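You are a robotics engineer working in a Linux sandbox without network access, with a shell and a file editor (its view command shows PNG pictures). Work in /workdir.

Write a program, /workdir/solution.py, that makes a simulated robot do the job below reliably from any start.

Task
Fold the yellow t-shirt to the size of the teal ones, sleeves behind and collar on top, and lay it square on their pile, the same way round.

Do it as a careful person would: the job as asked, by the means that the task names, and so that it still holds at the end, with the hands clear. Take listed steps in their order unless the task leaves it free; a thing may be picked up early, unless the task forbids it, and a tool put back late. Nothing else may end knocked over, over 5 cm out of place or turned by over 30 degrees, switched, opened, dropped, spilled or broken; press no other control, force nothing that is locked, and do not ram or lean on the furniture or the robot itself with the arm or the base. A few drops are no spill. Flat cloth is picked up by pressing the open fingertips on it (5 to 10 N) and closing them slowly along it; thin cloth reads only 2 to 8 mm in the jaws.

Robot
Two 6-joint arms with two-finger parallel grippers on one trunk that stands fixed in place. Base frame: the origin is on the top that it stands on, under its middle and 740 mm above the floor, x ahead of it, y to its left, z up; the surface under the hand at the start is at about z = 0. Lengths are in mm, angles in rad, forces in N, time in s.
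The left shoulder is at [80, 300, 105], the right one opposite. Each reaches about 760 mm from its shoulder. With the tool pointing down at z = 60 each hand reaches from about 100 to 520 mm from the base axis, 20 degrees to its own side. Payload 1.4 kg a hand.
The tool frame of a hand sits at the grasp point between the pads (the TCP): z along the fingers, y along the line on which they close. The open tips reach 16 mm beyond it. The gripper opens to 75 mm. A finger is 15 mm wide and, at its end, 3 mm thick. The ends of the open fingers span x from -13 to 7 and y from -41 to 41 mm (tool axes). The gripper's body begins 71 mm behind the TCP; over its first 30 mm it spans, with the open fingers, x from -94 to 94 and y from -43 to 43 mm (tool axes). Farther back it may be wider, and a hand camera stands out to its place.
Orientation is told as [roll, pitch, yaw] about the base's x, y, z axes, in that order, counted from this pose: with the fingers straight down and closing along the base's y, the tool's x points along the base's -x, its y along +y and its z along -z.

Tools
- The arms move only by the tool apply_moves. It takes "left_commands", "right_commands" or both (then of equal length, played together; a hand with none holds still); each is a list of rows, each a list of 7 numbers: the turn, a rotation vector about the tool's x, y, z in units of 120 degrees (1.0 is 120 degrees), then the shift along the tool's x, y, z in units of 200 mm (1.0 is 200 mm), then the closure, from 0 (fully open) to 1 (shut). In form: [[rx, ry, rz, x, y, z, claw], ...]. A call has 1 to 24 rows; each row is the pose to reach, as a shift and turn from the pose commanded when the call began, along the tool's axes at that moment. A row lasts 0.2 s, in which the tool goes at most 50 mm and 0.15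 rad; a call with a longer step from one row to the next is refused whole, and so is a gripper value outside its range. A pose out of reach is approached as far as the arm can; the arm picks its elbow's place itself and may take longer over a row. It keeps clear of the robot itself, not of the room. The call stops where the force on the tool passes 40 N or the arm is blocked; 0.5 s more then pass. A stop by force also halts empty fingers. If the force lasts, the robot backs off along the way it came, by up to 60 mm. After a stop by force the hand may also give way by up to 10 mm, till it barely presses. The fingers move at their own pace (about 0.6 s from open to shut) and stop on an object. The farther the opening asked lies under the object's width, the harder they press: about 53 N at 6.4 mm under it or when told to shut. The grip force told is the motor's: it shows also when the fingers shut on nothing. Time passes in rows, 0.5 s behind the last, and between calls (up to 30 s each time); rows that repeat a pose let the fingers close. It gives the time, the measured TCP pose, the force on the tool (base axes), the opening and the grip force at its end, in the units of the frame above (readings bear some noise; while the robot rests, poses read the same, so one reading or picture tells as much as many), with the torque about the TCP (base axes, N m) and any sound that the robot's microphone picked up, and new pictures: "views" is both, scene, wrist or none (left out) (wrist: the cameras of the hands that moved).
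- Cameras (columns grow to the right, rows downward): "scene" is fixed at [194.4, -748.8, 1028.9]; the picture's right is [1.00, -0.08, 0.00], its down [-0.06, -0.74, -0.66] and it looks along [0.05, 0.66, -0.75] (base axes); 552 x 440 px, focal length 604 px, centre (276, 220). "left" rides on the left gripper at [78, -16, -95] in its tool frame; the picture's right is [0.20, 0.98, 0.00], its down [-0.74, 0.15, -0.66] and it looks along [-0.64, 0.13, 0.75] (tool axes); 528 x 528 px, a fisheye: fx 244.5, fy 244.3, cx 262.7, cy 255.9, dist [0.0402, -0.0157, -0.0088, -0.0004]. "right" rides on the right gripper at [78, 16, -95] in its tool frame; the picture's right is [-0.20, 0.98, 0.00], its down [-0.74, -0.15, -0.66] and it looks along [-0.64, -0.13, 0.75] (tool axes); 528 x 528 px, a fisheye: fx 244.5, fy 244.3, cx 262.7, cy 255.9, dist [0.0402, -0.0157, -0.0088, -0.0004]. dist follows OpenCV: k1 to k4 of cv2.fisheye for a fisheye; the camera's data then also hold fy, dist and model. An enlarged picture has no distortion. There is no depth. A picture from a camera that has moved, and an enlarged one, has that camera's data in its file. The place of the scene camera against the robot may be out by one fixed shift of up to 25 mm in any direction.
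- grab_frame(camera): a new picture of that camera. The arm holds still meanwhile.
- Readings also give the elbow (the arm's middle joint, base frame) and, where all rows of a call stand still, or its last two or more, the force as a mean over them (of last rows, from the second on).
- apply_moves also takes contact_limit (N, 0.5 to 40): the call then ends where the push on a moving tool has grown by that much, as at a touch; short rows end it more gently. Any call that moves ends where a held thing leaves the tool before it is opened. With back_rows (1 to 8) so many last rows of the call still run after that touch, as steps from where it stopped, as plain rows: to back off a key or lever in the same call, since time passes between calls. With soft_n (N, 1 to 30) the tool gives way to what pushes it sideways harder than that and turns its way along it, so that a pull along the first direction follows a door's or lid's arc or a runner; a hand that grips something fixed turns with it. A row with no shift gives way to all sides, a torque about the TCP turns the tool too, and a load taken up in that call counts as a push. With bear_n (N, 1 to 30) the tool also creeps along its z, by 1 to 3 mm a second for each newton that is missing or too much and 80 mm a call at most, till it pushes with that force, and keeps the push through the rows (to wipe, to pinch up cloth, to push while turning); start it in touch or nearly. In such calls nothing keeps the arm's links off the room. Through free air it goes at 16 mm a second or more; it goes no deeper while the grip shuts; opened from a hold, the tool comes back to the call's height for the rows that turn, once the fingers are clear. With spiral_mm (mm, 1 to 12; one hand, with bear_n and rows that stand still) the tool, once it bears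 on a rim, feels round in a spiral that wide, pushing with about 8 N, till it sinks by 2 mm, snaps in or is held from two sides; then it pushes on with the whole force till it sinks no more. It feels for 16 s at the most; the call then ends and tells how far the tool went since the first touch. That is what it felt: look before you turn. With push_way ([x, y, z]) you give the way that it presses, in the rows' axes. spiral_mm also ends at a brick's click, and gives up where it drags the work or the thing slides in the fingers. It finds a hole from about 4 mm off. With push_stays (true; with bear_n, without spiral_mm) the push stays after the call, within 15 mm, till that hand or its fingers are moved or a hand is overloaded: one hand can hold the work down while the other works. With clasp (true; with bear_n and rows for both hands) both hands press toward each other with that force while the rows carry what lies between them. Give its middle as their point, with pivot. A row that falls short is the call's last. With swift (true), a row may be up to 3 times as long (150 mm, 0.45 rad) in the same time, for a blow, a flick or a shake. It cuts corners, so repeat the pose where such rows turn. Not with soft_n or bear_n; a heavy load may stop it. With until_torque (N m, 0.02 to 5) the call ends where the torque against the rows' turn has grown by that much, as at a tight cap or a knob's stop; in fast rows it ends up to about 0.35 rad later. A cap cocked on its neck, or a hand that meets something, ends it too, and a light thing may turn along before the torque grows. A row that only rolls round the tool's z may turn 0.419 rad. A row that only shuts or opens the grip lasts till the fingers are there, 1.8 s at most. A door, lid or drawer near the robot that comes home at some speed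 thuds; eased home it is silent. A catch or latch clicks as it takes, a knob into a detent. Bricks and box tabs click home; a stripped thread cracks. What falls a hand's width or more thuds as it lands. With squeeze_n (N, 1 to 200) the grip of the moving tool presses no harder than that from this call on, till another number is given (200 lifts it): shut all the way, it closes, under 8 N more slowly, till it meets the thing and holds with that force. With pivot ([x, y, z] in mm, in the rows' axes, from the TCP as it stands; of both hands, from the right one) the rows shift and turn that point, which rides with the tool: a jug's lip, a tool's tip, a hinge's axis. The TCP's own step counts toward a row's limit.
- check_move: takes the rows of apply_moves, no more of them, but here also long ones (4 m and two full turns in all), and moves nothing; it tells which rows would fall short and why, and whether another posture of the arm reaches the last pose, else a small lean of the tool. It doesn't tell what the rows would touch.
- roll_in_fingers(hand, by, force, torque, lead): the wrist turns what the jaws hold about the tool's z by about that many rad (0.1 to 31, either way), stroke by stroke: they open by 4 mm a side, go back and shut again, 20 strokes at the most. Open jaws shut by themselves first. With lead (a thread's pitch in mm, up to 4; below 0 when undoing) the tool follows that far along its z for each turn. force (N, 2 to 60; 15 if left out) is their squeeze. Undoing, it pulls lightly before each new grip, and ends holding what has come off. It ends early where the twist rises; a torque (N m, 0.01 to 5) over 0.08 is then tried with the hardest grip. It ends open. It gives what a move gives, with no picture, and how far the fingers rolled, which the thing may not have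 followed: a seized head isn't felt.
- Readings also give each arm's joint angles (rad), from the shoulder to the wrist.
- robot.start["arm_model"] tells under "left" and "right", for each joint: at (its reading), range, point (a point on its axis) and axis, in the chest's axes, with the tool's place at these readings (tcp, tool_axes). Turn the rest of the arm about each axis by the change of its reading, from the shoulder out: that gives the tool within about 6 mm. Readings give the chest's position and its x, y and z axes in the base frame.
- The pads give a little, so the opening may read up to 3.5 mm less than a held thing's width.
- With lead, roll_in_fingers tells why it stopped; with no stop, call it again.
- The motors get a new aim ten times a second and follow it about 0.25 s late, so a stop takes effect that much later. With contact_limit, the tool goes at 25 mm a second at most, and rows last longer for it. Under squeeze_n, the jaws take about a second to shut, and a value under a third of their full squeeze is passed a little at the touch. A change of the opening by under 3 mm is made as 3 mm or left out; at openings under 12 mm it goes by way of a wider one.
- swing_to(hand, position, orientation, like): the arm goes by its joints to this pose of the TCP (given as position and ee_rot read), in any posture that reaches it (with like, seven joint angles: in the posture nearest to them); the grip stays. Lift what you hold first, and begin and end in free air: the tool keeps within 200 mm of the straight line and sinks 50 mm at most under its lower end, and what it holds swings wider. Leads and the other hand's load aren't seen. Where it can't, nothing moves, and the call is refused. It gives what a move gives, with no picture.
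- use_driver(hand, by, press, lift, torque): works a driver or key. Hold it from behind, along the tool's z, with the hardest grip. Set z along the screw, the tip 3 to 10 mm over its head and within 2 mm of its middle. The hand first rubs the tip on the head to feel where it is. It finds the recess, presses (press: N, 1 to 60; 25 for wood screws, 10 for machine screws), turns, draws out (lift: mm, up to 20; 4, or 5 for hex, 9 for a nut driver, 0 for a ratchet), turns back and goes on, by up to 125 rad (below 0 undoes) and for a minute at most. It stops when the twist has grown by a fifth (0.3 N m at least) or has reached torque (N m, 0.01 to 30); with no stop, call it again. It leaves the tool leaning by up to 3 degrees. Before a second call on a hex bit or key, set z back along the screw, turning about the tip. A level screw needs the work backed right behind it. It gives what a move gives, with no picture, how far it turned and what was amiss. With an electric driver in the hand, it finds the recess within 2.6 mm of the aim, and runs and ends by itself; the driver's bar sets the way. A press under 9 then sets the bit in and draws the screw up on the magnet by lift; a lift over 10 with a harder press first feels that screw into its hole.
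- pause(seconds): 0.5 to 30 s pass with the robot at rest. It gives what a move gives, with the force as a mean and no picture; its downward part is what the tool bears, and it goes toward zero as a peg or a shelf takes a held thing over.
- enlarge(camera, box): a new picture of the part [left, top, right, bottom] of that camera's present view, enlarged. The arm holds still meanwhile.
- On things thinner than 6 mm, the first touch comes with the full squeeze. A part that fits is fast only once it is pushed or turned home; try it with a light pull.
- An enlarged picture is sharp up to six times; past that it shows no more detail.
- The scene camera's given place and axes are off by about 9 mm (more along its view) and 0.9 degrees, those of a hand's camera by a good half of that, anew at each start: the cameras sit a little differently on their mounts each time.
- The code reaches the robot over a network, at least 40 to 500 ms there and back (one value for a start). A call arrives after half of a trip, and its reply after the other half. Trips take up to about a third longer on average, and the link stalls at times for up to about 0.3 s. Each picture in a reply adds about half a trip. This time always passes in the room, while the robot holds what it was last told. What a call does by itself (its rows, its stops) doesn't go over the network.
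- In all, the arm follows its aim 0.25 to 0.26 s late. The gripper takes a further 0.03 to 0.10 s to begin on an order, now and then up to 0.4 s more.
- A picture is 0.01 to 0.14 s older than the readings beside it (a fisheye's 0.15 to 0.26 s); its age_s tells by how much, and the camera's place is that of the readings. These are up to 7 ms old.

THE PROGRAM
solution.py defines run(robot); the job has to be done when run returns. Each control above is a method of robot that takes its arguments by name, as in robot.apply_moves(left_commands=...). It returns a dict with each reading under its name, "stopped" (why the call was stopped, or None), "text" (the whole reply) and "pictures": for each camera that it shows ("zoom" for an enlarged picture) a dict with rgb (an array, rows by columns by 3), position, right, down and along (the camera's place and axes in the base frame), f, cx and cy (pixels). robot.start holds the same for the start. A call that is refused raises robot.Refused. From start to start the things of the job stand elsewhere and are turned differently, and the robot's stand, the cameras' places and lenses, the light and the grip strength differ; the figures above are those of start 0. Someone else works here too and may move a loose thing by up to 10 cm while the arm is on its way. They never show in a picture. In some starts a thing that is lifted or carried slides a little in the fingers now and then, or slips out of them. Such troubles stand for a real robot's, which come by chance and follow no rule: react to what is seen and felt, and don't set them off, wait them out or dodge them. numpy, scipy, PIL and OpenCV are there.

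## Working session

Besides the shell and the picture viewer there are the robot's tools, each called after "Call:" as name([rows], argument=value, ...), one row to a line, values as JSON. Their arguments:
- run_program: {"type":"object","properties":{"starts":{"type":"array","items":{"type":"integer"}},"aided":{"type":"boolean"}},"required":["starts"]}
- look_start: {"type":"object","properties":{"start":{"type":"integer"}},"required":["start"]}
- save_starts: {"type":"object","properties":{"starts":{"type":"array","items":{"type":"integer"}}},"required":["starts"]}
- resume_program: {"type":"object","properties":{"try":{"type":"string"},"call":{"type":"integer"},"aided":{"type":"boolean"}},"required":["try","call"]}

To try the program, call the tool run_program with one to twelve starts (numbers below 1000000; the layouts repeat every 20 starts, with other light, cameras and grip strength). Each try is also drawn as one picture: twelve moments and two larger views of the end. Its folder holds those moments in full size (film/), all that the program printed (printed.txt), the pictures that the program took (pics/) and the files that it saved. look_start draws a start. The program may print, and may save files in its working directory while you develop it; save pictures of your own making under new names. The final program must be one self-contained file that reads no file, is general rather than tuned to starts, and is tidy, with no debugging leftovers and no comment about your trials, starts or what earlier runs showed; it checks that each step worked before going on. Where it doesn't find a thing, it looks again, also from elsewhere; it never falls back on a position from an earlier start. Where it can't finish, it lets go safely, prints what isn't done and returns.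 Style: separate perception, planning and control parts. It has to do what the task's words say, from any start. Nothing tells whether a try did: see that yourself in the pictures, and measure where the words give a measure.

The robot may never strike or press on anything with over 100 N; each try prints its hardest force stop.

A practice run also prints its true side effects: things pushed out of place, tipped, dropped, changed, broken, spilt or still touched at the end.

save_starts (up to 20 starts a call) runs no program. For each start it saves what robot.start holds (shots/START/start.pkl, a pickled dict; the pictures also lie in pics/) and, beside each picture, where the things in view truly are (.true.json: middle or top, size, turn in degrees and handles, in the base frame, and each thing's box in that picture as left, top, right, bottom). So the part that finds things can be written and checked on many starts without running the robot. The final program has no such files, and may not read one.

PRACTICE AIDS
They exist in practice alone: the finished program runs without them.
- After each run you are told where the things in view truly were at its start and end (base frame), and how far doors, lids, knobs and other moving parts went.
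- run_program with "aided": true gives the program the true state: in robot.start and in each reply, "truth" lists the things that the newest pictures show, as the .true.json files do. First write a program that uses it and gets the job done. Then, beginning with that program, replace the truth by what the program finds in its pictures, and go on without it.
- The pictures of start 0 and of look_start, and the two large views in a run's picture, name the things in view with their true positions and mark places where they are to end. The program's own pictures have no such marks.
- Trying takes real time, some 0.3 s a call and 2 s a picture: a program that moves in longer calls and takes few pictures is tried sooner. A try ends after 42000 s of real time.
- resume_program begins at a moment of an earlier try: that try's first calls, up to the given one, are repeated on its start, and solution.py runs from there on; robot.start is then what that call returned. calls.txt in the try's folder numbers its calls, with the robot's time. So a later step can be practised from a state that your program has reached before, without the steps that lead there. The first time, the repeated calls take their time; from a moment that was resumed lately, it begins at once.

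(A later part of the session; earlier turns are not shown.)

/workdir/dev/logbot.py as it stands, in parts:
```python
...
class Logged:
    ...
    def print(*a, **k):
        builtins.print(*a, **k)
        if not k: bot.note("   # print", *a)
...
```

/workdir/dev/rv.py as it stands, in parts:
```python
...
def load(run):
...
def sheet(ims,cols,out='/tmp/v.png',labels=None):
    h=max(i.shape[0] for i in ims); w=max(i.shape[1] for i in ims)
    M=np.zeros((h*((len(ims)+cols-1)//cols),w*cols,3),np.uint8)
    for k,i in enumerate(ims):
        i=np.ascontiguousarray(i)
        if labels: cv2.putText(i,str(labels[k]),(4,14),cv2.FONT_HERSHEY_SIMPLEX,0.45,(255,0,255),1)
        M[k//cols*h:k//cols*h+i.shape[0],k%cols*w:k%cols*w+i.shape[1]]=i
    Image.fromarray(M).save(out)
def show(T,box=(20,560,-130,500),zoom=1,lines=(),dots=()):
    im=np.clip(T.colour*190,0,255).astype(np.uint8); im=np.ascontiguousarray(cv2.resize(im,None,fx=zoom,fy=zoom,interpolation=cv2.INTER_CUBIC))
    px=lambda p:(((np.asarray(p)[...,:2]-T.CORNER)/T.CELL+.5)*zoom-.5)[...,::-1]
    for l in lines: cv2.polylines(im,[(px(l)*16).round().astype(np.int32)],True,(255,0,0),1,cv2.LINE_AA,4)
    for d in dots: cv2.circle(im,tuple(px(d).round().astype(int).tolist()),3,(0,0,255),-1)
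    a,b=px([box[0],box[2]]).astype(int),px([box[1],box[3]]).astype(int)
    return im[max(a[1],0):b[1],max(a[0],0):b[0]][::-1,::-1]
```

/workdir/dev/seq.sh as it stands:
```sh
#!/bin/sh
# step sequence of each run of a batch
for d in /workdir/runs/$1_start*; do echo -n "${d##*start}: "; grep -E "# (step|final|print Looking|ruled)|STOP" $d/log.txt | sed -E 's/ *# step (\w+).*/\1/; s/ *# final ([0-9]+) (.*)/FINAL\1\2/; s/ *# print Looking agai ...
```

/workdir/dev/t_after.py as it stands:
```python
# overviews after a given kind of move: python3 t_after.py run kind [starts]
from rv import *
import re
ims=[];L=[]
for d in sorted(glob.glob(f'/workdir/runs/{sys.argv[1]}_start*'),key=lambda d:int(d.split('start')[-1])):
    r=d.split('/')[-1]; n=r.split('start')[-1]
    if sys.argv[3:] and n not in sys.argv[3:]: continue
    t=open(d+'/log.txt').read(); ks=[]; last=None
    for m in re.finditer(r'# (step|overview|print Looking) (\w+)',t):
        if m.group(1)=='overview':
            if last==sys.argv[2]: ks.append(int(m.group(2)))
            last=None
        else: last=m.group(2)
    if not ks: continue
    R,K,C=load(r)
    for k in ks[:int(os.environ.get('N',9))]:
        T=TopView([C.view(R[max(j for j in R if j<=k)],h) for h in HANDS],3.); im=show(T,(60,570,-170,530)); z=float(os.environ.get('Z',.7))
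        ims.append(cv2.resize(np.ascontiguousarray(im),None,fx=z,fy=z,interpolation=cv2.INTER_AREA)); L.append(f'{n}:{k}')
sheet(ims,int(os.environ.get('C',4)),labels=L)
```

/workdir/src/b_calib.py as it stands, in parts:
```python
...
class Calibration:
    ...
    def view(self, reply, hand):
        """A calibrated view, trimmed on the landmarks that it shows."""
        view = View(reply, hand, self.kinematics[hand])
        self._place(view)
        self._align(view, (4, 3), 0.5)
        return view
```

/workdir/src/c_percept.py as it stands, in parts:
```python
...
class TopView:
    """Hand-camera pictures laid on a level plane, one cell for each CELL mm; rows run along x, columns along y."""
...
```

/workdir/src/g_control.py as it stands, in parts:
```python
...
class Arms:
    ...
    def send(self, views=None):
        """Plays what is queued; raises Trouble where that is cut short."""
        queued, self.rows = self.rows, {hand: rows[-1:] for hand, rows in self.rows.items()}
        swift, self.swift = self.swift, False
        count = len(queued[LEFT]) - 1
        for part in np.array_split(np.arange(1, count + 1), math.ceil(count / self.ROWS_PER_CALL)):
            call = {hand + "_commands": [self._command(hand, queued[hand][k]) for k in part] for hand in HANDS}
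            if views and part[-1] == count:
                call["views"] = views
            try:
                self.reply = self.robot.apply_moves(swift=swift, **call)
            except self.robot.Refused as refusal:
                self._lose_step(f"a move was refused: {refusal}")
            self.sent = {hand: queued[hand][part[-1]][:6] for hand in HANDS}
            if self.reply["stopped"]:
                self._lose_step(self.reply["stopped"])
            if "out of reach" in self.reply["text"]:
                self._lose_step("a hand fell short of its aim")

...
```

Call:
run_program(starts=[48,49,50,51,52,53,54,55,56,57,58,59])

```text
start 48: the program ran to its end; ended at 367 s after 103 calls; force stops 0; side effects: none; picture: runs/014_start48/film.png
truly, at the start (base frame, mm): yellow t-shirt middle [279.0, 207.0, 32.0], its own corners (two of the hem, then the upper outer ends) [[275.0, 286.0, 1.0], [283.0, 214.0, 1.0], [181.0, 158.0, 1.0], [356.0, 262.0, 1.0]], the middle of its top edge [257.0, 123.0, 5.0], 20% lying open; folded teal t-shirt middle [313.0, -188.0, 40.0], turned 86.0 degrees; folded teal t-shirt middle [303.0, -187.0, 19.0], turned 84.0 degrees; white board middle [308.0, -192.0, 5.0], turned 85.0 degrees
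truly, at the end (base frame, mm): yellow t-shirt middle [322.0, -189.0, 63.0], its own corners (two of the hem, then the upper outer ends) [[227.0, -180.0, 52.0], [205.0, -147.0, 53.0], [302.0, -192.0, 71.0], [332.0, -134.0, 52.0]], the middle of its top edge [216.0, -186.0, 61.0], 27% lying open
Folding the shirt again, as it is a test
Done.
sim 103 calls, real 9231

start 49: the program ran to its end; ended at 362 s after 104 calls; force stops 0; side effects: none; picture: runs/014_start49/film.png
truly, at the start (base frame, mm): yellow t-shirt middle [279.0, 207.0, 32.0], its own corners (two of the hem, then the upper outer ends) [[275.0, 286.0, 1.0], [283.0, 214.0, 1.0], [181.0, 158.0, 1.0], [356.0, 262.0, 1.0]], the middle of its top edge [257.0, 123.0, 5.0], 20% lying open; folded teal t-shirt middle [319.0, -181.0, 40.0], turned 83.0 degrees; folded teal t-shirt middle [309.0, -177.0, 19.0], turned 80.0 degrees; white board middle [314.0, -185.0, 5.0], turned 82.0 degrees
truly, at the end (base frame, mm): yellow t-shirt middle [333.0, -183.0, 63.0], its own corners (two of the hem, then the upper outer ends) [[253.0, -155.0, 52.0], [228.0, -142.0, 52.0], [299.0, -214.0, 66.0], [318.0, -147.0, 52.0]], the middle of its top edge [220.0, -168.0, 57.0], 27% lying open
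Folding the shirt again, as it is a test
Done.
sim 104 calls, real 9380

start 50: the program ran to its end; ended at 501 s after 139 calls; force stops 0; side effects: none; picture: runs/014_start50/film.png
truly, at the start (base frame, mm): yellow t-shirt middle [279.0, 207.0, 32.0], its own corners (two of the hem, then the upper outer ends) [[275.0, 286.0, 1.0], [283.0, 214.0, 1.0], [181.0, 158.0, 1.0], [356.0, 262.0, 1.0]], the middle of its top edge [257.0, 123.0, 5.0], 20% lying open; folded teal t-shirt middle [301.0, -189.0, 40.0], turned 77.0 degrees; folded teal t-shirt middle [291.0, -188.0, 19.0], turned 74.0 degrees; white board middle [295.0, -192.0, 5.0], turned 75.0 degrees
truly, at the end (base frame, mm): yellow t-shirt middle [328.0, 193.0, 5.0], its own corners (two of the hem, then the upper outer ends) [[493.0, 311.0, 2.0], [397.0, 4.0, 3.0], [311.0, 36.0, 18.0], [383.0, 411.0, 7.0]], the middle of its top edge [425.0, 161.0, 6.0], 56% lying open
Folding the shirt again, as it is a test
Not done: the shirt is not folded on the pile, as too many moves went wrong.
sim 139 calls, real 10412

start 51: the program ran to its end; ended at 366 s after 100 calls; force stops 0; side effects: none; picture: runs/014_start51/film.png
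truly, at the start (base frame, mm): yellow t-shirt middle [279.0, 207.0, 32.0], its own corners (two of the hem, then the upper outer ends) [[275.0, 286.0, 1.0], [283.0, 214.0, 1.0], [181.0, 158.0, 1.0], [356.0, 262.0, 1.0]], the middle of its top edge [257.0, 123.0, 5.0], 20% lying open; folded teal t-shirt middle [289.0, -180.0, 40.0], turned 79.0 degrees; folded teal t-shirt middle [279.0, -178.0, 19.0], turned 76.0 degrees; white board middle [283.0, -183.0, 5.0], turned 77.0 degrees
truly, at the end (base frame, mm): yellow t-shirt middle [307.0, -183.0, 63.0], its own corners (two of the hem, then the upper outer ends) [[213.0, -147.0, 52.0], [228.0, -120.0, 52.0], [281.0, -188.0, 67.0], [344.0, -137.0, 54.0]], the middle of its top edge [197.0, -172.0, 64.0], 26% lying open
Folding the shirt again, as it is a test
Done.
sim 100 calls, real 9326

start 52: the program ran to its end; ended at 441 s after 119 calls; force stops 0; side effects: none; picture: runs/014_start52/film.png
truly, at the start (base frame, mm): yellow t-shirt middle [279.0, 207.0, 32.0], its own corners (two of the hem, then the upper outer ends) [[275.0, 286.0, 1.0], [283.0, 214.0, 1.0], [181.0, 158.0, 1.0], [356.0, 262.0, 1.0]], the middle of its top edge [257.0, 123.0, 5.0], 20% lying open; folded teal t-shirt middle [326.0, -183.0, 40.0], turned 82.0 degrees; folded teal t-shirt middle [317.0, -180.0, 19.0], turned 79.0 degrees; white board middle [321.0, -187.0, 5.0], turned 81.0 degrees
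truly, at the end (base frame, mm): yellow t-shirt middle [224.0, 158.0, 10.0], its own corners (two of the hem, then the upper outer ends) [[231.0, 397.0, 5.0], [376.0, 302.0, 2.0], [231.0, -11.0, 5.0], [265.0, 71.0, 13.0]], the middle of its top edge [153.0, 6.0, 1.0], 54% lying open; folded teal t-shirt middle [326.0, -183.0, 40.0], turned 82.0 degrees; folded teal t-shirt middle [316.0, -180.0, 19.0], turned 79.0 degrees; white board middle [321.0, -187.0, 5.0], turned 81.0 degrees
Folding the shirt again, as it is a test
Looking again, as a hand fell short of its aim
Looking again, as the right hand lost the cloth
Not done: the shirt is not folded on the pile, as too many moves went wrong.
sim 119 calls, real 10101

start 53: the program ran to its end; ended at 420 s after 124 calls; force stops 1, the hardest at 40 N; side effects: none; picture: runs/014_start53/film.png
truly, at the start (base frame, mm): yellow t-shirt middle [261.0, 213.0, 32.0], its own corners (two of the hem, then the upper outer ends) [[265.0, 134.0, 1.0], [257.0, 206.0, 1.0], [359.0, 262.0, 1.0], [184.0, 158.0, 1.0]], the middle of its top edge [283.0, 297.0, 5.0], 20% lying open; folded teal t-shirt middle [289.0, -183.0, 40.0], turned 86.0 degrees; folded teal t-shirt middle [279.0, -182.0, 19.0], turned 83.0 degrees; white board middle [283.0, -187.0, 5.0], turned 84.0 degrees
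truly, at the end (base frame, mm): yellow t-shirt middle [303.0, -183.0, 64.0], its own corners (two of the hem, then the upper outer ends) [[199.0, -164.0, 52.0], [204.0, -128.0, 52.0], [281.0, -194.0, 68.0], [302.0, -135.0, 52.0]], the middle of its top edge [197.0, -178.0, 63.0], 27% lying open
Folding the shirt again, as it is a test
Looking again, as stopped in row 7 (right hand): the force on the tool passed its limit at 40 N (the readings are from after the stop) (forearm on the other arm); the commanded pose is now the measured one
Done.
sim 124 calls, real 9853

start 54: the program ran to its end; ended at 261 s after 74 calls; force stops 0; side effects: cook tee on the floor; picture: runs/014_start54/film.png
truly, at the start (base frame, mm): yellow t-shirt middle [279.0, 207.0, 32.0], its own corners (two of the hem, then the upper outer ends) [[275.0, 286.0, 1.0], [283.0, 214.0, 1.0], [181.0, 158.0, 1.0], [356.0, 262.0, 1.0]], the middle of its top edge [257.0, 123.0, 5.0], 20% lying open; folded teal t-shirt middle [314.0, -173.0, 40.0], turned 100.0 degrees; folded teal t-shirt middle [304.0, -185.0, 19.0], turned 98.0 degrees; white board middle [310.0, -179.0, 5.0], turned 99.0 degrees
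truly, at the end (base frame, mm): 
Folding the shirt again, as it is a test
Looking again, as a hand fell short of its aim
Not done: the shirt is not folded on the pile, as the shirt is not to be seen.
sim 74 calls, real 7963

start 55: the program ran to its end; ended at 328 s after 82 calls; force stops 0; side effects: none; picture: runs/014_start55/film.png
truly, at the start (base frame, mm): yellow t-shirt middle [261.0, 213.0, 32.0], its own corners (two of the hem, then the upper outer ends) [[265.0, 134.0, 1.0], [257.0, 206.0, 1.0], [359.0, 262.0, 1.0], [184.0, 158.0, 1.0]], the middle of its top edge [283.0, 297.0, 5.0], 20% lying open; folded teal t-shirt middle [306.0, -192.0, 40.0], turned 86.0 degrees; folded teal t-shirt middle [296.0, -191.0, 19.0], turned 83.0 degrees; white board middle [301.0, -196.0, 5.0], turned 85.0 degrees
truly, at the end (base frame, mm): yellow t-shirt middle [407.0, 331.0, 24.0], its own corners (two of the hem, then the upper outer ends) [[409.0, 407.0, 6.0], [460.0, 263.0, 2.0], [361.0, 371.0, 35.0], [398.0, 449.0, 12.0]], the middle of its top edge [402.0, 377.0, 51.0], 25% lying open
Folding the shirt again, as it is a test
Looking again, as stopped in row 4 (right hand): the held thing left the tool; the commanded pose is now the measured one
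Not done: the shirt is not folded on the pile, as the hands cannot take the shirt as it lies.
sim 82 calls, real 8076

start 56: the program ran to its end; ended at 388 s after 100 calls; force stops 0; side effects: none; picture: runs/014_start56/film.png
truly, at the start (base frame, mm): yellow t-shirt middle [279.0, 207.0, 32.0], its own corners (two of the hem, then the upper outer ends) [[275.0, 286.0, 1.0], [283.0, 214.0, 1.0], [181.0, 158.0, 1.0], [356.0, 262.0, 1.0]], the middle of its top edge [257.0, 123.0, 5.0], 20% lying open; folded teal t-shirt middle [323.0, -175.0, 40.0], turned 89.0 degrees; folded teal t-shirt middle [313.0, -177.0, 19.0], turned 87.0 degrees; white board middle [318.0, -180.0, 5.0], turned 88.0 degrees
truly, at the end (base frame, mm): yellow t-shirt middle [330.0, -169.0, 65.0], its own corners (two of the hem, then the upper outer ends) [[239.0, -143.0, 52.0], [229.0, -129.0, 52.0], [310.0, -202.0, 69.0], [304.0, -152.0, 54.0]], the middle of its top edge [222.0, -158.0, 58.0], 27% lying open
Folding the shirt again, as it is a test
Done.
sim 100 calls, real 9390

start 57: the program ran to its end; ended at 302 s after 82 calls; force stops 0; side effects: none; picture: runs/014_start57/film.png
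truly, at the start (base frame, mm): yellow t-shirt middle [261.0, 213.0, 32.0], its own corners (two of the hem, then the upper outer ends) [[265.0, 134.0, 1.0], [257.0, 206.0, 1.0], [359.0, 262.0, 1.0], [184.0, 158.0, 1.0]], the middle of its top edge [283.0, 297.0, 5.0], 20% lying open; folded teal t-shirt middle [333.0, -177.0, 40.0], turned 91.0 degrees; folded teal t-shirt middle [323.0, -181.0, 19.0], turned 89.0 degrees; white board middle [328.0, -181.0, 5.0], turned 90.0 degrees
truly, at the end (base frame, mm): yellow t-shirt middle [347.0, -170.0, 65.0], its own corners (two of the hem, then the upper outer ends) [[253.0, -157.0, 52.0], [244.0, -136.0, 52.0], [333.0, -181.0, 66.0], [342.0, -124.0, 51.0]], the middle of its top edge [247.0, -176.0, 63.0], 26% lying open
Not done: the shirt is on the pile, but it is a test.
sim 82 calls, real 8150

start 58: the program ran to its end; ended at 415 s after 100 calls; force stops 0; side effects: none; picture: runs/014_start58/film.png
truly, at the start (base frame, mm): yellow t-shirt middle [279.0, 207.0, 32.0], its own corners (two of the hem, then the upper outer ends) [[275.0, 286.0, 1.0], [283.0, 214.0, 1.0], [181.0, 158.0, 1.0], [356.0, 262.0, 1.0]], the middle of its top edge [257.0, 123.0, 5.0], 20% lying open; folded teal t-shirt middle [317.0, -175.0, 40.0], turned 92.0 degrees; folded teal t-shirt middle [307.0, -180.0, 19.0], turned 89.0 degrees; white board middle [312.0, -180.0, 5.0], turned 91.0 degrees
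truly, at the end (base frame, mm): yellow t-shirt middle [326.0, -172.0, 63.0], its own corners (two of the hem, then the upper outer ends) [[240.0, -147.0, 52.0], [214.0, -122.0, 52.0], [342.0, -226.0, 69.0], [285.0, -142.0, 52.0]], the middle of its top edge [220.0, -138.0, 65.0], 26% lying open
Folding the shirt again, as it is a test
Done.
sim 100 calls, real 9658

start 59: the program ran to its end; ended at 442 s after 129 calls; force stops 0; side effects: none; picture: runs/014_start59/film.png
truly, at the start (base frame, mm): yellow t-shirt middle [261.0, 213.0, 32.0], its own corners (two of the hem, then the upper outer ends) [[265.0, 134.0, 1.0], [257.0, 206.0, 1.0], [359.0, 262.0, 1.0], [184.0, 158.0, 1.0]], the middle of its top edge [283.0, 297.0, 5.0], 20% lying open; folded teal t-shirt middle [332.0, -181.0, 40.0], turned 108.0 degrees; folded teal t-shirt middle [323.0, -192.0, 19.0], turned 105.0 degrees; white board middle [328.0, -187.0, 5.0], turned 107.0 degrees
truly, at the end (base frame, mm): yellow t-shirt middle [372.0, 144.0, 7.0], its own corners (two of the hem, then the upper outer ends) [[182.0, 31.0, 5.0], [463.0, -38.0, 14.0], [536.0, 209.0, -83.0], [266.0, 107.0, 10.0]], the middle of its top edge [388.0, 225.0, 2.0], 53% lying open; folded teal t-shirt middle [316.0, -178.0, 40.0], turned 98.0 degrees; folded teal t-shirt middle [321.0, -212.0, 19.0], turned 101.0 degrees; white board middle [328.0, -187.0, 5.0], turned 107.0 degrees
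Folding the shirt again, as it is a test
Looking again, as the right hand lost the cloth
Not done: the shirt is not folded on the pile, as too many moves went wrong.
sim 129 calls, real 9966
```

```bash
cd /workdir/dev; ./seq.sh 014; python3 t_fin.py 014 48 49 50 51 52 53 54 55 56 57 58 59
```

```text
48: sp fl ha ST FINAL48[] unfold sp tu fl ha X ST FINAL102[] 

49: sp fl ha X ST FINAL50[] unfold sp tu fl ha ST FINAL103[] 

50: sp fl ha ST FINAL48[] unfold sp fl tu fl XX sp sp fl ha 

51: sp fl ha ST FINAL48[] unfold sp tu fl ha ST FINAL99[] 

52: sp fl ha ST FINAL48[] unfold sp !(a hand fell short of its aim) sp sp fl sp sp !(the right hand lost the clot) sp 

53: sp tu fl ha X ST FINAL60[] unfold sp STOP76(stopped in row 7 (right hand): the force on the to) !(stopped in row 7 (right hand) fl tu fl ha ST FINAL123[] 

54: sp fl ha ST FINAL48[] unfold sp !(a hand fell short of its aim) 

55: sp tu fl ha X ST FINAL60[] unfold sp STOP74(stopped in row 4 (right hand): the held thing left) !(stopped in row 4 (right hand) 

56: sp fl ha ST FINAL48[] unfold sp tu fl ha ST FINAL99[] 

57: sp tu tu fl tu fl ha ST FINAL81[] 

58: sp fl ha ST FINAL48[] unfold sp tu fl ha ST FINAL99[] 

59: sp tu fl ha XX ST FINAL61[] unfold sp tu !(the right hand lost the clot) X sp sp sp fl tu 

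48 pile 215x172 edges(collar,fold,far,near) [-9.  8.  1.  8.] out [5. 1. 5. 4.] size 215x180 box 221x189 collar [-12.  -8.] 0
49 pile 212x170 edges(collar,fold,far,near) [-3.  4. 10.  4.] out [4. 1. 1. 9.] size 213x184 box 219x194 collar [-1.  9.] 0
50 pile 213x172 edges(collar,fold,far,near) [-17.  11.  -1.   5.] out [7. 2. 1. 6.] size 207x176 box 217x184 collar [-17.  -1.] 0
51 pile 211x170 edges(collar,fold,far,near) [-7.  3.  3. -2.] out [ 9.  3.  3. 11.] size 206x171 box 218x185 collar [-1.  4.] 0
52 pile 212x169 edges(collar,fold,far,near) [0. 3. 7. 2.] out [8. 1. 2. 9.] size 216x178 box 224x190 collar [-5. -0.] 0
53 pile 211x170 edges(collar,fold,far,near) [-7.  8. -1.  1.] out [5. 5. 1. 6.] size 213x170 box 223x177 collar [-3.  4.] 0
54 pile 210x169 edges(collar,fold,far,near) [-3. 10.  1.  5.] out [3. 2. 2. 9.] size 217x174 box 221x185 collar [-3. -4.] 0
55 pile 211x169 edges(collar,fold,far,near) [-13.  15.   7.   6.] out [7. 2. 2. 8.] size 214x182 box 223x192 collar [-6. -2.] 0
56 pile 212x170 edges(collar,fold,far,near) [-2.  3. -9.  7.] out [1. 3. 7. 6.] size 213x168 box 217x180 collar [-0. -9.] 0
57 pile 215x172 edges(collar,fold,far,near) [-11.  11.  -4.  11.] out [2. 5. 1. 7.] size 215x179 box 221x187 collar [-16.  -0.] 0
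58 pile 212x170 edges(collar,fold,far,near) [-11.   8.   1.   7.] out [5. 3. 1. 9.] size 209x179 box 217x189 collar [-7. -0.] 0
59 pile 214x170 edges(collar,fold,far,near) [-5.  3. -0.  3.] out [ 3.  3.  1. 10.] size 212x172 box 219x184 collar [2. 5.] 0
```

View /tmp/v.png

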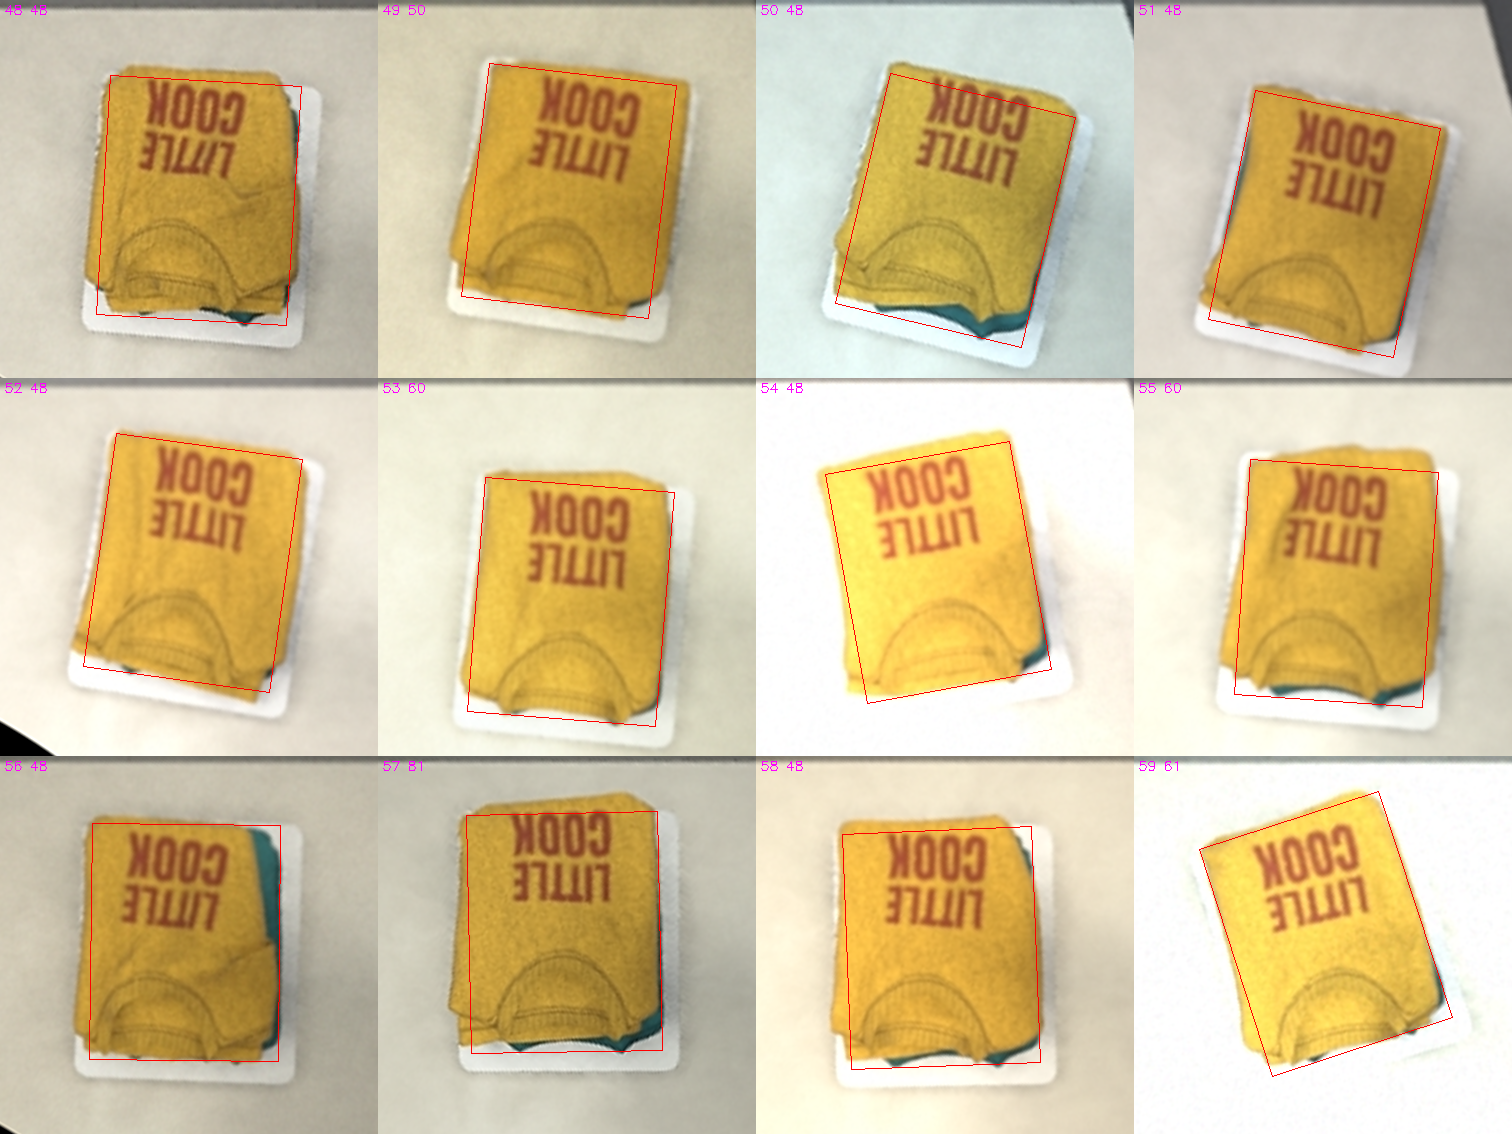

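```bash
cd /workdir/dev; python3 t_fin.py 014 48:1 49:1 51:1 53:1 56:1 58:1 57; python3 - <<'E'
import re,numpy as np
truth={48:((313,-188),(322,-189)),49:((319,-181),(333,-183)),51:((289,-180),(307,-183)),53:((289,-183),(303,-183)),56:((323,-175),(330,-169)),57:((333,-177),(347,-170)),58:((317,-175),(326,-172))}
for n,(a,b) in truth.items():
    t=open(f'/workdir/runs/014_start{n}/log.txt').read()
    p=re.findall(r'# pile Oblong\(foot=array\(\[(.*?)\]\), axis=array\(\[(.*?)\]\), length=np.float64\((.*?)\)',t)[-1]
    c=np.array(eval(p[0]))+np.array(eval(p[1]))*float(p[2])/2; print(n,'my pile - truth',(c-a).round(),'yellow - teal',np.subtract(b,a))
E
```

```text
48:1 pile 215x172 edges(collar,fold,far,near) [-2.  4.  4.  5.] out [3. 6. 3. 7.] size 217x181 box 225x191 collar [-11.   2.] 0
49:1 pile 212x170 edges(collar,fold,far,near) [-8. 10.  5.  5.] out [7. 5. 2. 8.] size 213x180 box 225x189 collar [ 0. -4.] 0
51:1 pile 210x170 edges(collar,fold,far,near) [-9.  9.  1. -0.] out [8. 3. 2. 8.] size 210x171 box 220x182 collar [-8.  9.] 0
53:1 pile 211x170 edges(collar,fold,far,near) [-6.  8.  3.  5.] out [6. 1. 1. 6.] size 214x178 box 222x185 collar [-10.   6.] 0
56:1 pile 213x170 edges(collar,fold,far,near) [-9. 10. -1. 14.] out [ 8.  6.  3. 10.] size 214x182 box 228x195 collar [ -6. -11.] 0
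58:1 pile 212x170 edges(collar,fold,far,near) [-5.  2. -1. 11.] out [ 5.  7.  3. 10.] size 209x180 box 222x193 collar [-1. -9.] 0
57 pile 215x172 edges(collar,fold,far,near) [-11.  11.  -4.  11.] out [2. 5. 1. 7.] size 215x179 box 221x187 collar [-16.  -0.] 0
48 my pile - truth [-3.  0.] yellow - teal [ 9 -1]
49 my pile - truth [-0. -1.] yellow - teal [14 -2]
51 my pile - truth [-0. -1.] yellow - teal [18 -3]
53 my pile - truth [-0. -1.] yellow - teal [14  0]
56 my pile - truth [-1. -1.] yellow - teal [7 6]
57 my pile - truth [-2. -0.] yellow - teal [14  7]
58 my pile - truth [-0. -1.] yellow - teal [9 3]
```

View /tmp/v.png

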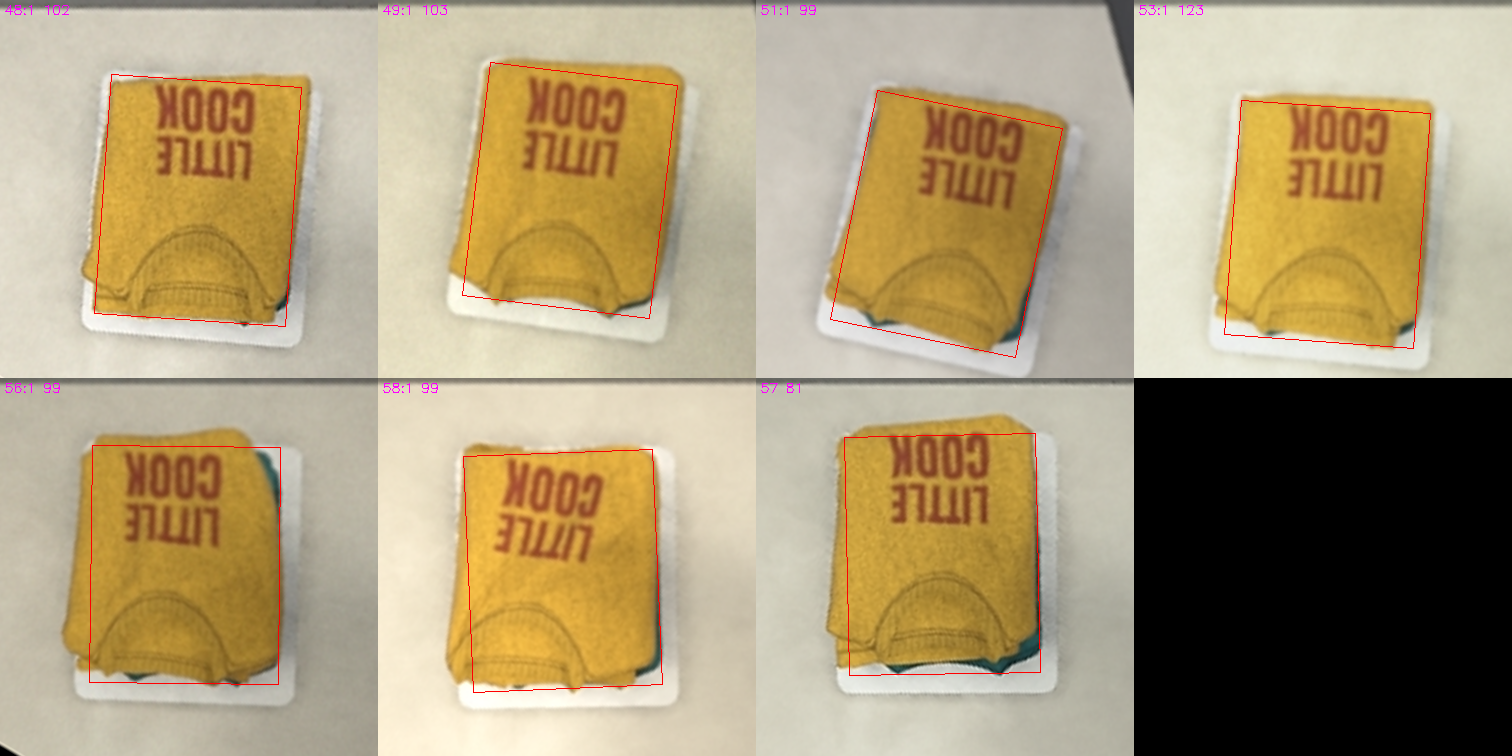

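```bash
cd /workdir/dev; Z=.8 python3 t_after.py 014 unfold; for n in 52 53 54 55; do echo == $n; sed -n '/step unfold/,$p' ../runs/014_start$n/log.txt | sed -n '/step spread/,$p' | head -14 | sed -E 's/ real [0-9]+\/[0-9]+//; s/apply_moves //; s/F\[[^]]*\]//g' | cut -c1-330; done
```

```text
== 52
   # step spread cost 0.6 gap 76/82 l [204. 298.] swerve 0.30 r [257.  54.] swerve 0.00
60 rows 8 t=225.0 | l [204.1, 295.9, 65.2]  w36.1 g0.1 | r [270.5, 28.5, 66.6]  w36.0 g0.1   
   # at l tip [202. 298.  48.] err [-1. -0.  1.] w 36.1 r tip [259.  53.  51.] err [ 1. -1.  4.] w 36.0
61 rows 16 t=229.7 | l [203.1, 295.2, 21.2]  w3.8 g36.5 | r [271.3, 30.0, 19.9]  w4.5 g51.7   
   # at l tip [202. 297.   4.] err [1. 2. 8.] w 3.8 r tip [260.  53.   5.] err [10. 12. 21.] w 4.5
62 rows 15 t=233.4 | l [421.7, 334.7, 381.5]  w3.2 g59.9 | r [408.7, -16.8, 350.9]  w4.2 g49.2   
   # at l tip [435. 333. 356.] err [  2. -27.  -4.] w 3.2 r tip [403.   7. 360.] err [-4. 26. -0.] w 4.2
63 rows 4 t=235.0 | l [471.4, 324.0, 382.2]  w3.2 g60.3 | r [455.4, -8.0, 338.8]  w4.2 g50.3   
   # at l tip [484. 325. 357.] err [  3. -13.  -3.] w 3.2 r tip [449.  14. 350.] err [-6. 15. -5.] w 4.2
64 rows 23 t=240.3 | l [191.2, 302.4, 31.0]  w3.2 g60.6 | r [211.9, 100.0, 82.9]  w3.9 g48.0   
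   # at l tip [189. 305.  14.] err [2. 0. 2.] w 3.2 r tip [198. 126.  74.] err [35. 31. 62.] w 3.9
65 rows 17 t=242.0 | l [189.8, 289.6, 29.8]  w28.2 g0.1 | r [190.1, 90.4, 47.8]  w27.9 g0.2   left hand out of reach, approached as far as the arm can: row 4 (row 4: the arm would meet the other arm; short by 10.0 mm and 0.0 rad) | right hand out of reach, approached as far as the arm can: row 4 (row 4: the arm would meet the ot
   # print Looking again, as a hand fell short of its aim
66 rows 6 t=244.0 | l [212.0, 291.7, 150.1]  w36.1 g0.0 | r [213.9, 96.0, 146.4]  w36.0 g0.1   
== 53
   # step spread cost 0.3 gap 65/58 l [260. 295.] swerve 0.00 r [274.  24.] swerve -0.30
71 rows 8 t=244.1 | l [256.5, 293.4, 64.8]  w36.3 g0.0 | r [269.7, 28.1, 70.4]  w35.6 g0.1   
   # at l tip [259. 293.  50.] err [-1. -1.  3.] w 36.3 r tip [273.  24.  52.] err [-1.  0.  5.] w 35.6
72 rows 14 t=248.0 | l [259.4, 294.5, 18.5]  w3.3 g55.6 | r [265.9, 29.4, 22.7]  w3.0 g53.7   
   # at l tip [262. 294.   3.] err [10. -4.  9.] w 3.3 r tip [270.  25.   4.] err [-2.  1. 18.] w 3.0
73 rows 14 t=251.4 | l [416.4, 337.4, 371.1]  w3.0 g56.2 | r [397.3, -6.8, 377.1]  w3.0 g52.6   
   # at l tip [426. 338. 358.] err [ -8. -22.  -2.] w 3.0 r tip [403.   1. 361.] err [-4. 20.  1.] w 3.0
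74 rows 4 t=252.8 | l [470.2, 330.8, 366.9]  w3.0 g56.2 | r [443.0, 3.0, 368.6]  w2.6 g52.2   
   # at l tip [479. 333. 354.] err [ -4. -10.  -6.] w 3.0 r tip [450.   8. 354.] err [-5. 14. -2.] w 2.6
75 rows 23 t=258.1 | l [190.0, 318.3, 28.5]  w2.6 g55.8 | r [156.0, 88.6, 30.5]  w2.6 g52.0   
   # at l tip [193. 316.  14.] err [4. 0. 2.] w 2.6 r tip [162.  82.  10.] err [ 1. -2. -2.] w 2.6
76 rows 16 t=260.0 | l [197.7, 287.6, 26.6]  w27.7 g0.1 | r [159.1, 100.6, 31.9]  w27.7 g0.0  STOP stopped in row 7 (right hand): the force on the tool passed its limit at 40 N (the readings are from after the stop) (forearm on the other arm); the commanded pose is now the measured one left hand out of reach, approached as far a
   # print Looking again, as stopped in row 7 (right hand): the force on the tool passed its limit at 40 N (the readings are from after the stop) (forearm on the other arm); the commanded pose is now the measured one
77 rows 7 t=262.0 | l [220.3, 289.3, 144.3]  w35.6 g0.0 | r [183.4, 106.4, 145.0]  w35.6 g0.0   stops so far: 1, the hardest at 40 N
== 54
   # step spread cost 0.1 gap 61/51 l [314. 318.] swerve 0.00 r [311.  46.] swerve 0.00
60 rows 8 t=225.3 | l [311.2, 317.7, 67.4]  w36.0 g0.0 | r [302.7, 59.0, 62.7]  w36.0 g0.1   
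   # at l tip [312. 316.  51.] err [-1. -3.  4.] w 36.0 r tip [309.  46.  48.] err [-1. -0.  1.] w 36.0
61 rows 15 t=229.6 | l [310.9, 319.4, 18.6]  w4.4 g43.0 | r [299.6, 59.5, 19.0]  w7.6 g7.1   
   # at l tip [313. 317.   2.] err [ 6. -5.  9.] w 4.4 r tip [307.  46.   5.] err [-1.  0. 21.] w 7.6
62 rows 14 t=233.0 | l [415.6, 335.9, 372.9]  w4.4 g41.7 | r [386.7, 6.5, 379.2]  w4.4 g55.0   
   # at l tip [425. 335. 357.] err [ -8. -24.  -3.] w 4.4 r tip [400.   6. 357.] err [-7. 26. -3.] w 4.4
63 rows 4 t=234.5 | l [468.9, 327.6, 374.2]  w4.4 g41.8 | r [434.3, 14.0, 365.0]  w4.4 g54.7   
   # at l tip [478. 329. 358.] err [ -4. -11.  -2.] w 4.4 r tip [447.  13. 344.] err [-7. 16. -8.] w 4.4
64 rows 23 t=238.4 | l [338.4, 298.5, 84.1]  w4.0 g39.9 | r [342.7, 144.7, 81.7]  w4.4 g55.1   right hand out of reach, approached as far as the arm can: row 15 (row 15: joint 4 at its end (1 is at the shoulder); short by 10.0 mm and 0.0 rad)
65 rows 15 t=240.3 | l [474.0, 261.3, 179.1]  w4.0 g40.3 | r [438.6, 66.7, 140.1]  w4.4 g54.7   right hand out of reach, approached as far as the arm can: row 6 (row 6: joint 4 at its end (1 is at the shoulder); short by 10.0 mm and 0.017 rad)
   # print Looking again, as a hand fell short of its aim
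66 rows 7 t=242.7 | l [496.6, 262.8, 300.2]  w36.0 g0.1 | r [444.2, 47.7, 231.2]  w36.4 g0.0   right hand out of reach, approached as far as the arm can: row 7 (row 7: the arm can't take that pose from this posture; short by 25.0 mm and 0.052 rad)
67 rows 16 t=246.5 | l [362.9, 262.4, 515.7]  w0.0 g41.9 | r [349.6, -218.2, 524.0]  w0.0 g42.4   
== 55
   # step spread cost 0.1 gap 64/58 l [240. 320.] swerve 0.00 r [280.  51.] swerve 0.00
71 rows 8 t=274.9 | l [239.1, 316.3, 65.2]  w35.7 g0.0 | r [274.9, 52.4, 69.6]  w35.7 g0.1   
   # at l tip [240. 320.  49.] err [-0.  0.  2.] w 35.7 r tip [280.  50.  51.] err [ 0. -1.  4.] w 35.7
72 rows 14 t=279.6 | l [239.3, 316.9, 19.0]  w2.9 g35.5 | r [274.5, 54.7, 23.0]  w6.9 g9.2   
   # at l tip [240. 320.   2.] err [ 8. -3.  7.] w 2.9 r tip [280.  52.   5.] err [ 4.  1. 20.] w 6.9
73 rows 14 t=283.4 | l [424.2, 345.9, 367.1]  w2.7 g34.0 | r [398.0, -17.3, 372.7]  w6.4 g6.6   
   # at l tip [429. 349. 358.] err [ -5. -11.  -2.] w 2.7 r tip [404.  -8. 359.] err [-2. 12. -1.] w 6.4
74 rows 4 t=285.4 | l [477.7, 393.5, 361.5]  w2.7 g34.7 | r [445.5, -66.6, 375.3]  w0.0 g37.9  STOP stopped in row 4 (right hand): the held thing left the tool; the commanded pose is now the measured one stopped in row 4 (right hand): the held thing left the tool; the commanded pose is now the measured one
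75 rows 18 t=290.0 | l [292.3, 362.5, 43.2]  w2.7 g34.9 | r [255.8, 81.4, 45.9]  w0.0 g37.5   
   # at l tip [295. 363.  31.] err [5. 4. 1.] w 2.7 r tip [271.  81.  30.] err [ 1.  1. -0.] w 0.0
   # print Looking again, as stopped in row 4 (right hand): the held thing left the tool; the commanded pose is now the measured one
76 rows 7 t=292.8 | l [315.2, 360.0, 160.8]  w35.6 g0.1 | r [283.9, 77.4, 163.1]  w36.0 g0.0   
   # at l tip [318. 363. 148.] err [ 4.  4. -2.] w 35.6 r tip [296.  80. 145.] err [ 1.  0. -5.] w 36.0
77 rows 16 t=297.1 | l [362.0, 265.4, 517.0]  w0.0 g40.3 | r [353.2, -212.8, 514.5]  w0.0 g39.8   
```

View /tmp/v.png

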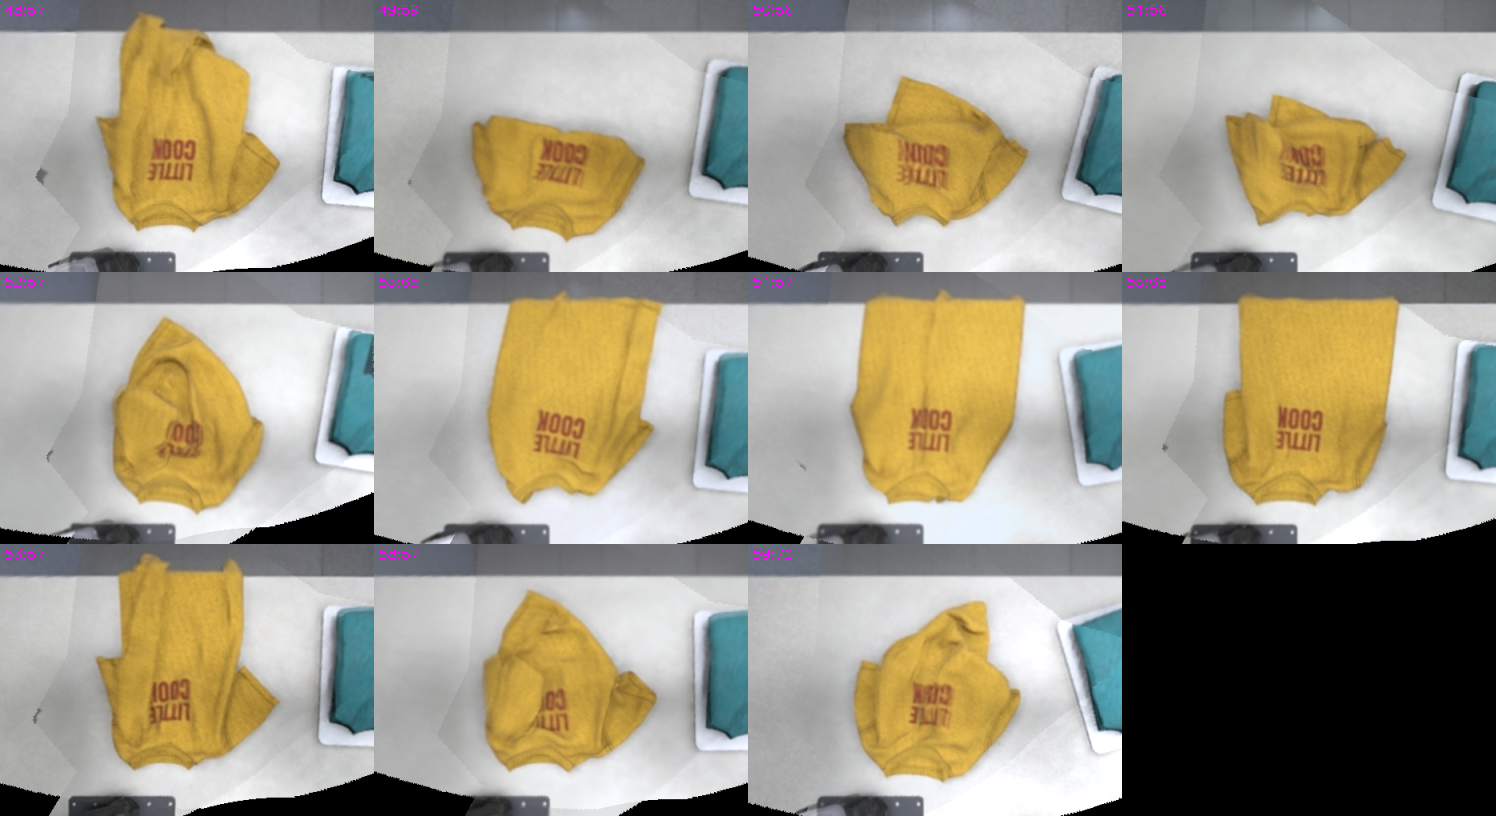

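```bash
cd /workdir/dev; for n in 59 58; do sed -n '/step unfold/,$p' ../runs/014_start$n/log.txt | head -8 | sed -E 's/ real [0-9]+\/[0-9]+//; s/apply_moves //' | cut -c1-230; done; cat > t_seq.py <<'E'
# all overviews of some runs in order: python3 t_seq.py 014 57 50:9 (from the 9th on)
from rv import *
import re
ims=[];L=[];cols=int(os.environ.get('C',6)); z=float(os.environ.get('Z',.55))
for a in sys.argv[2:]:
    n,_,j=a.partition(':'); r=f'{sys.argv[1]}_start{n}'; t=open(f'/workdir/runs/{r}/log.txt').read(); R,K,C=load(r); items=[]
    for m in re.finditer(r'# overview (\d+)((?:(?!# overview).)*)',t,re.S):
        s=re.search(r'# step (\w+).*? l \[(.*?)\].*? r \[(.*?)\]',m.group(2)); items.append((int(m.group(1)),s))
    lo,_,hi=j.partition('-')
    for k,s in items[int(lo or 0):int(hi) if hi else None]:
        T=TopView([C.view(R[max(j for j in R if j<=k)],h) for h in HANDS],3.)
        im=show(T,(60,570,-170,530),dots=[np.array(list(map(float,s.group(i).split()))) for i in (2,3)] if s else [])
        ims.append(cv2.resize(np.ascontiguousarray(im),None,fx=z,fy=z,interpolation=cv2.INTER_AREA)); L.append(f'{n}:{k} {s.group(1) if s else ""}')
sheet(ims,cols,labels=L)
E
python3 t_seq.py 014 57 50:4 59:5 52:4
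```

```text
   # step unfold cost 1.6 gap 47/52 l [ 256. -125.] swerve 0.00 r [ 299. -259.] swerve -0.30
64 rows 8 t=210.5 | l [251.7, -115.1, 118.5] F[1.1, -2.5, 0.0] w36.2 g0.1 | r [299.7, -263.6, 120.5] F[0.3, 0.0, 1.0] w36.0 g0.2   
   # at l tip [ 254. -126.  102.] err [-1. -1. -3.] w 36.2 r tip [ 300. -259.  107.] err [0. 1. 2.] w 36.0
65 rows 18 t=215.3 | l [251.0, -112.7, 74.7] F[-0.8, 1.9, 4.6] w3.4 g23.3 | r [298.5, -263.9, 73.6] F[-0.3, -0.1, 6.4] w3.7 g55.1   
   # at l tip [ 254. -123.   58.] err [ 10. -23.  30.] w 3.4 r tip [ 299. -259.   60.] err [ 5.  7. 11.] w 3.7
66 rows 21 t=220.1 | l [415.4, 251.1, 369.5] F[-2.0, -3.1, -3.5] w3.1 g21.7 | r [414.4, 81.2, 360.7] F[-2.0, -1.5, -3.3] w3.4 g55.0   
   # at l tip [423. 242. 360.] err [-2. -6. -0.] w 3.1 r tip [409.  95. 356.] err [-5.  4. -4.] w 3.4
67 rows 4 t=221.5 | l [464.6, 253.1, 369.1] F[-2.6, -1.0, -3.0] w3.1 g21.8 | r [464.4, 83.7, 359.3] F[-2.4, -0.4, -3.6] w3.4 g54.8   
   # step unfold cost 1.5 gap 60/56 l [270. -98.] swerve 0.00 r [ 275. -248.] swerve 0.00
51 rows 8 t=207.8 | l [270.5, -105.0, 125.1] F[1.9, -3.1, 1.0] w35.8 g0.1 | r [271.6, -260.8, 121.4] F[-0.7, 0.9, 0.3] w35.8 g0.1   
   # at l tip [ 271. -100.  104.] err [ 1. -2. -1.] w 35.8 r tip [ 275. -248.  107.] err [-1. -0.  2.] w 35.8
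52 rows 17 t=213.1 | l [268.2, -103.3, 82.2] F[-1.2, 1.2, 5.1] w3.5 g47.8 | r [272.4, -261.8, 73.5] F[-0.8, 0.1, 5.7] w2.2 g27.0   
   # at l tip [269. -98.  61.] err [  9. -23.  30.] w 3.5 r tip [ 274. -249.   59.] err [4. 6. 9.] w 2.2
53 rows 20 t=218.2 | l [414.6, 257.3, 378.9] F[-0.3, -3.5, -0.7] w3.2 g47.0 | r [401.4, 83.8, 386.2] F[-2.6, -2.6, -5.8] w2.2 g27.0   
   # at l tip [422. 248. 358.] err [-4. -4. -1.] w 3.2 r tip [414.  91. 360.] err [-0.  3.  0.] w 2.2
54 rows 4 t=220.1 | l [464.6, 258.4, 379.1] F[0.7, 1.2, 1.8] w3.2 g46.4 | r [447.4, 83.5, 381.7] F[-2.7, -1.5, -3.3] w2.2 g26.3   
```

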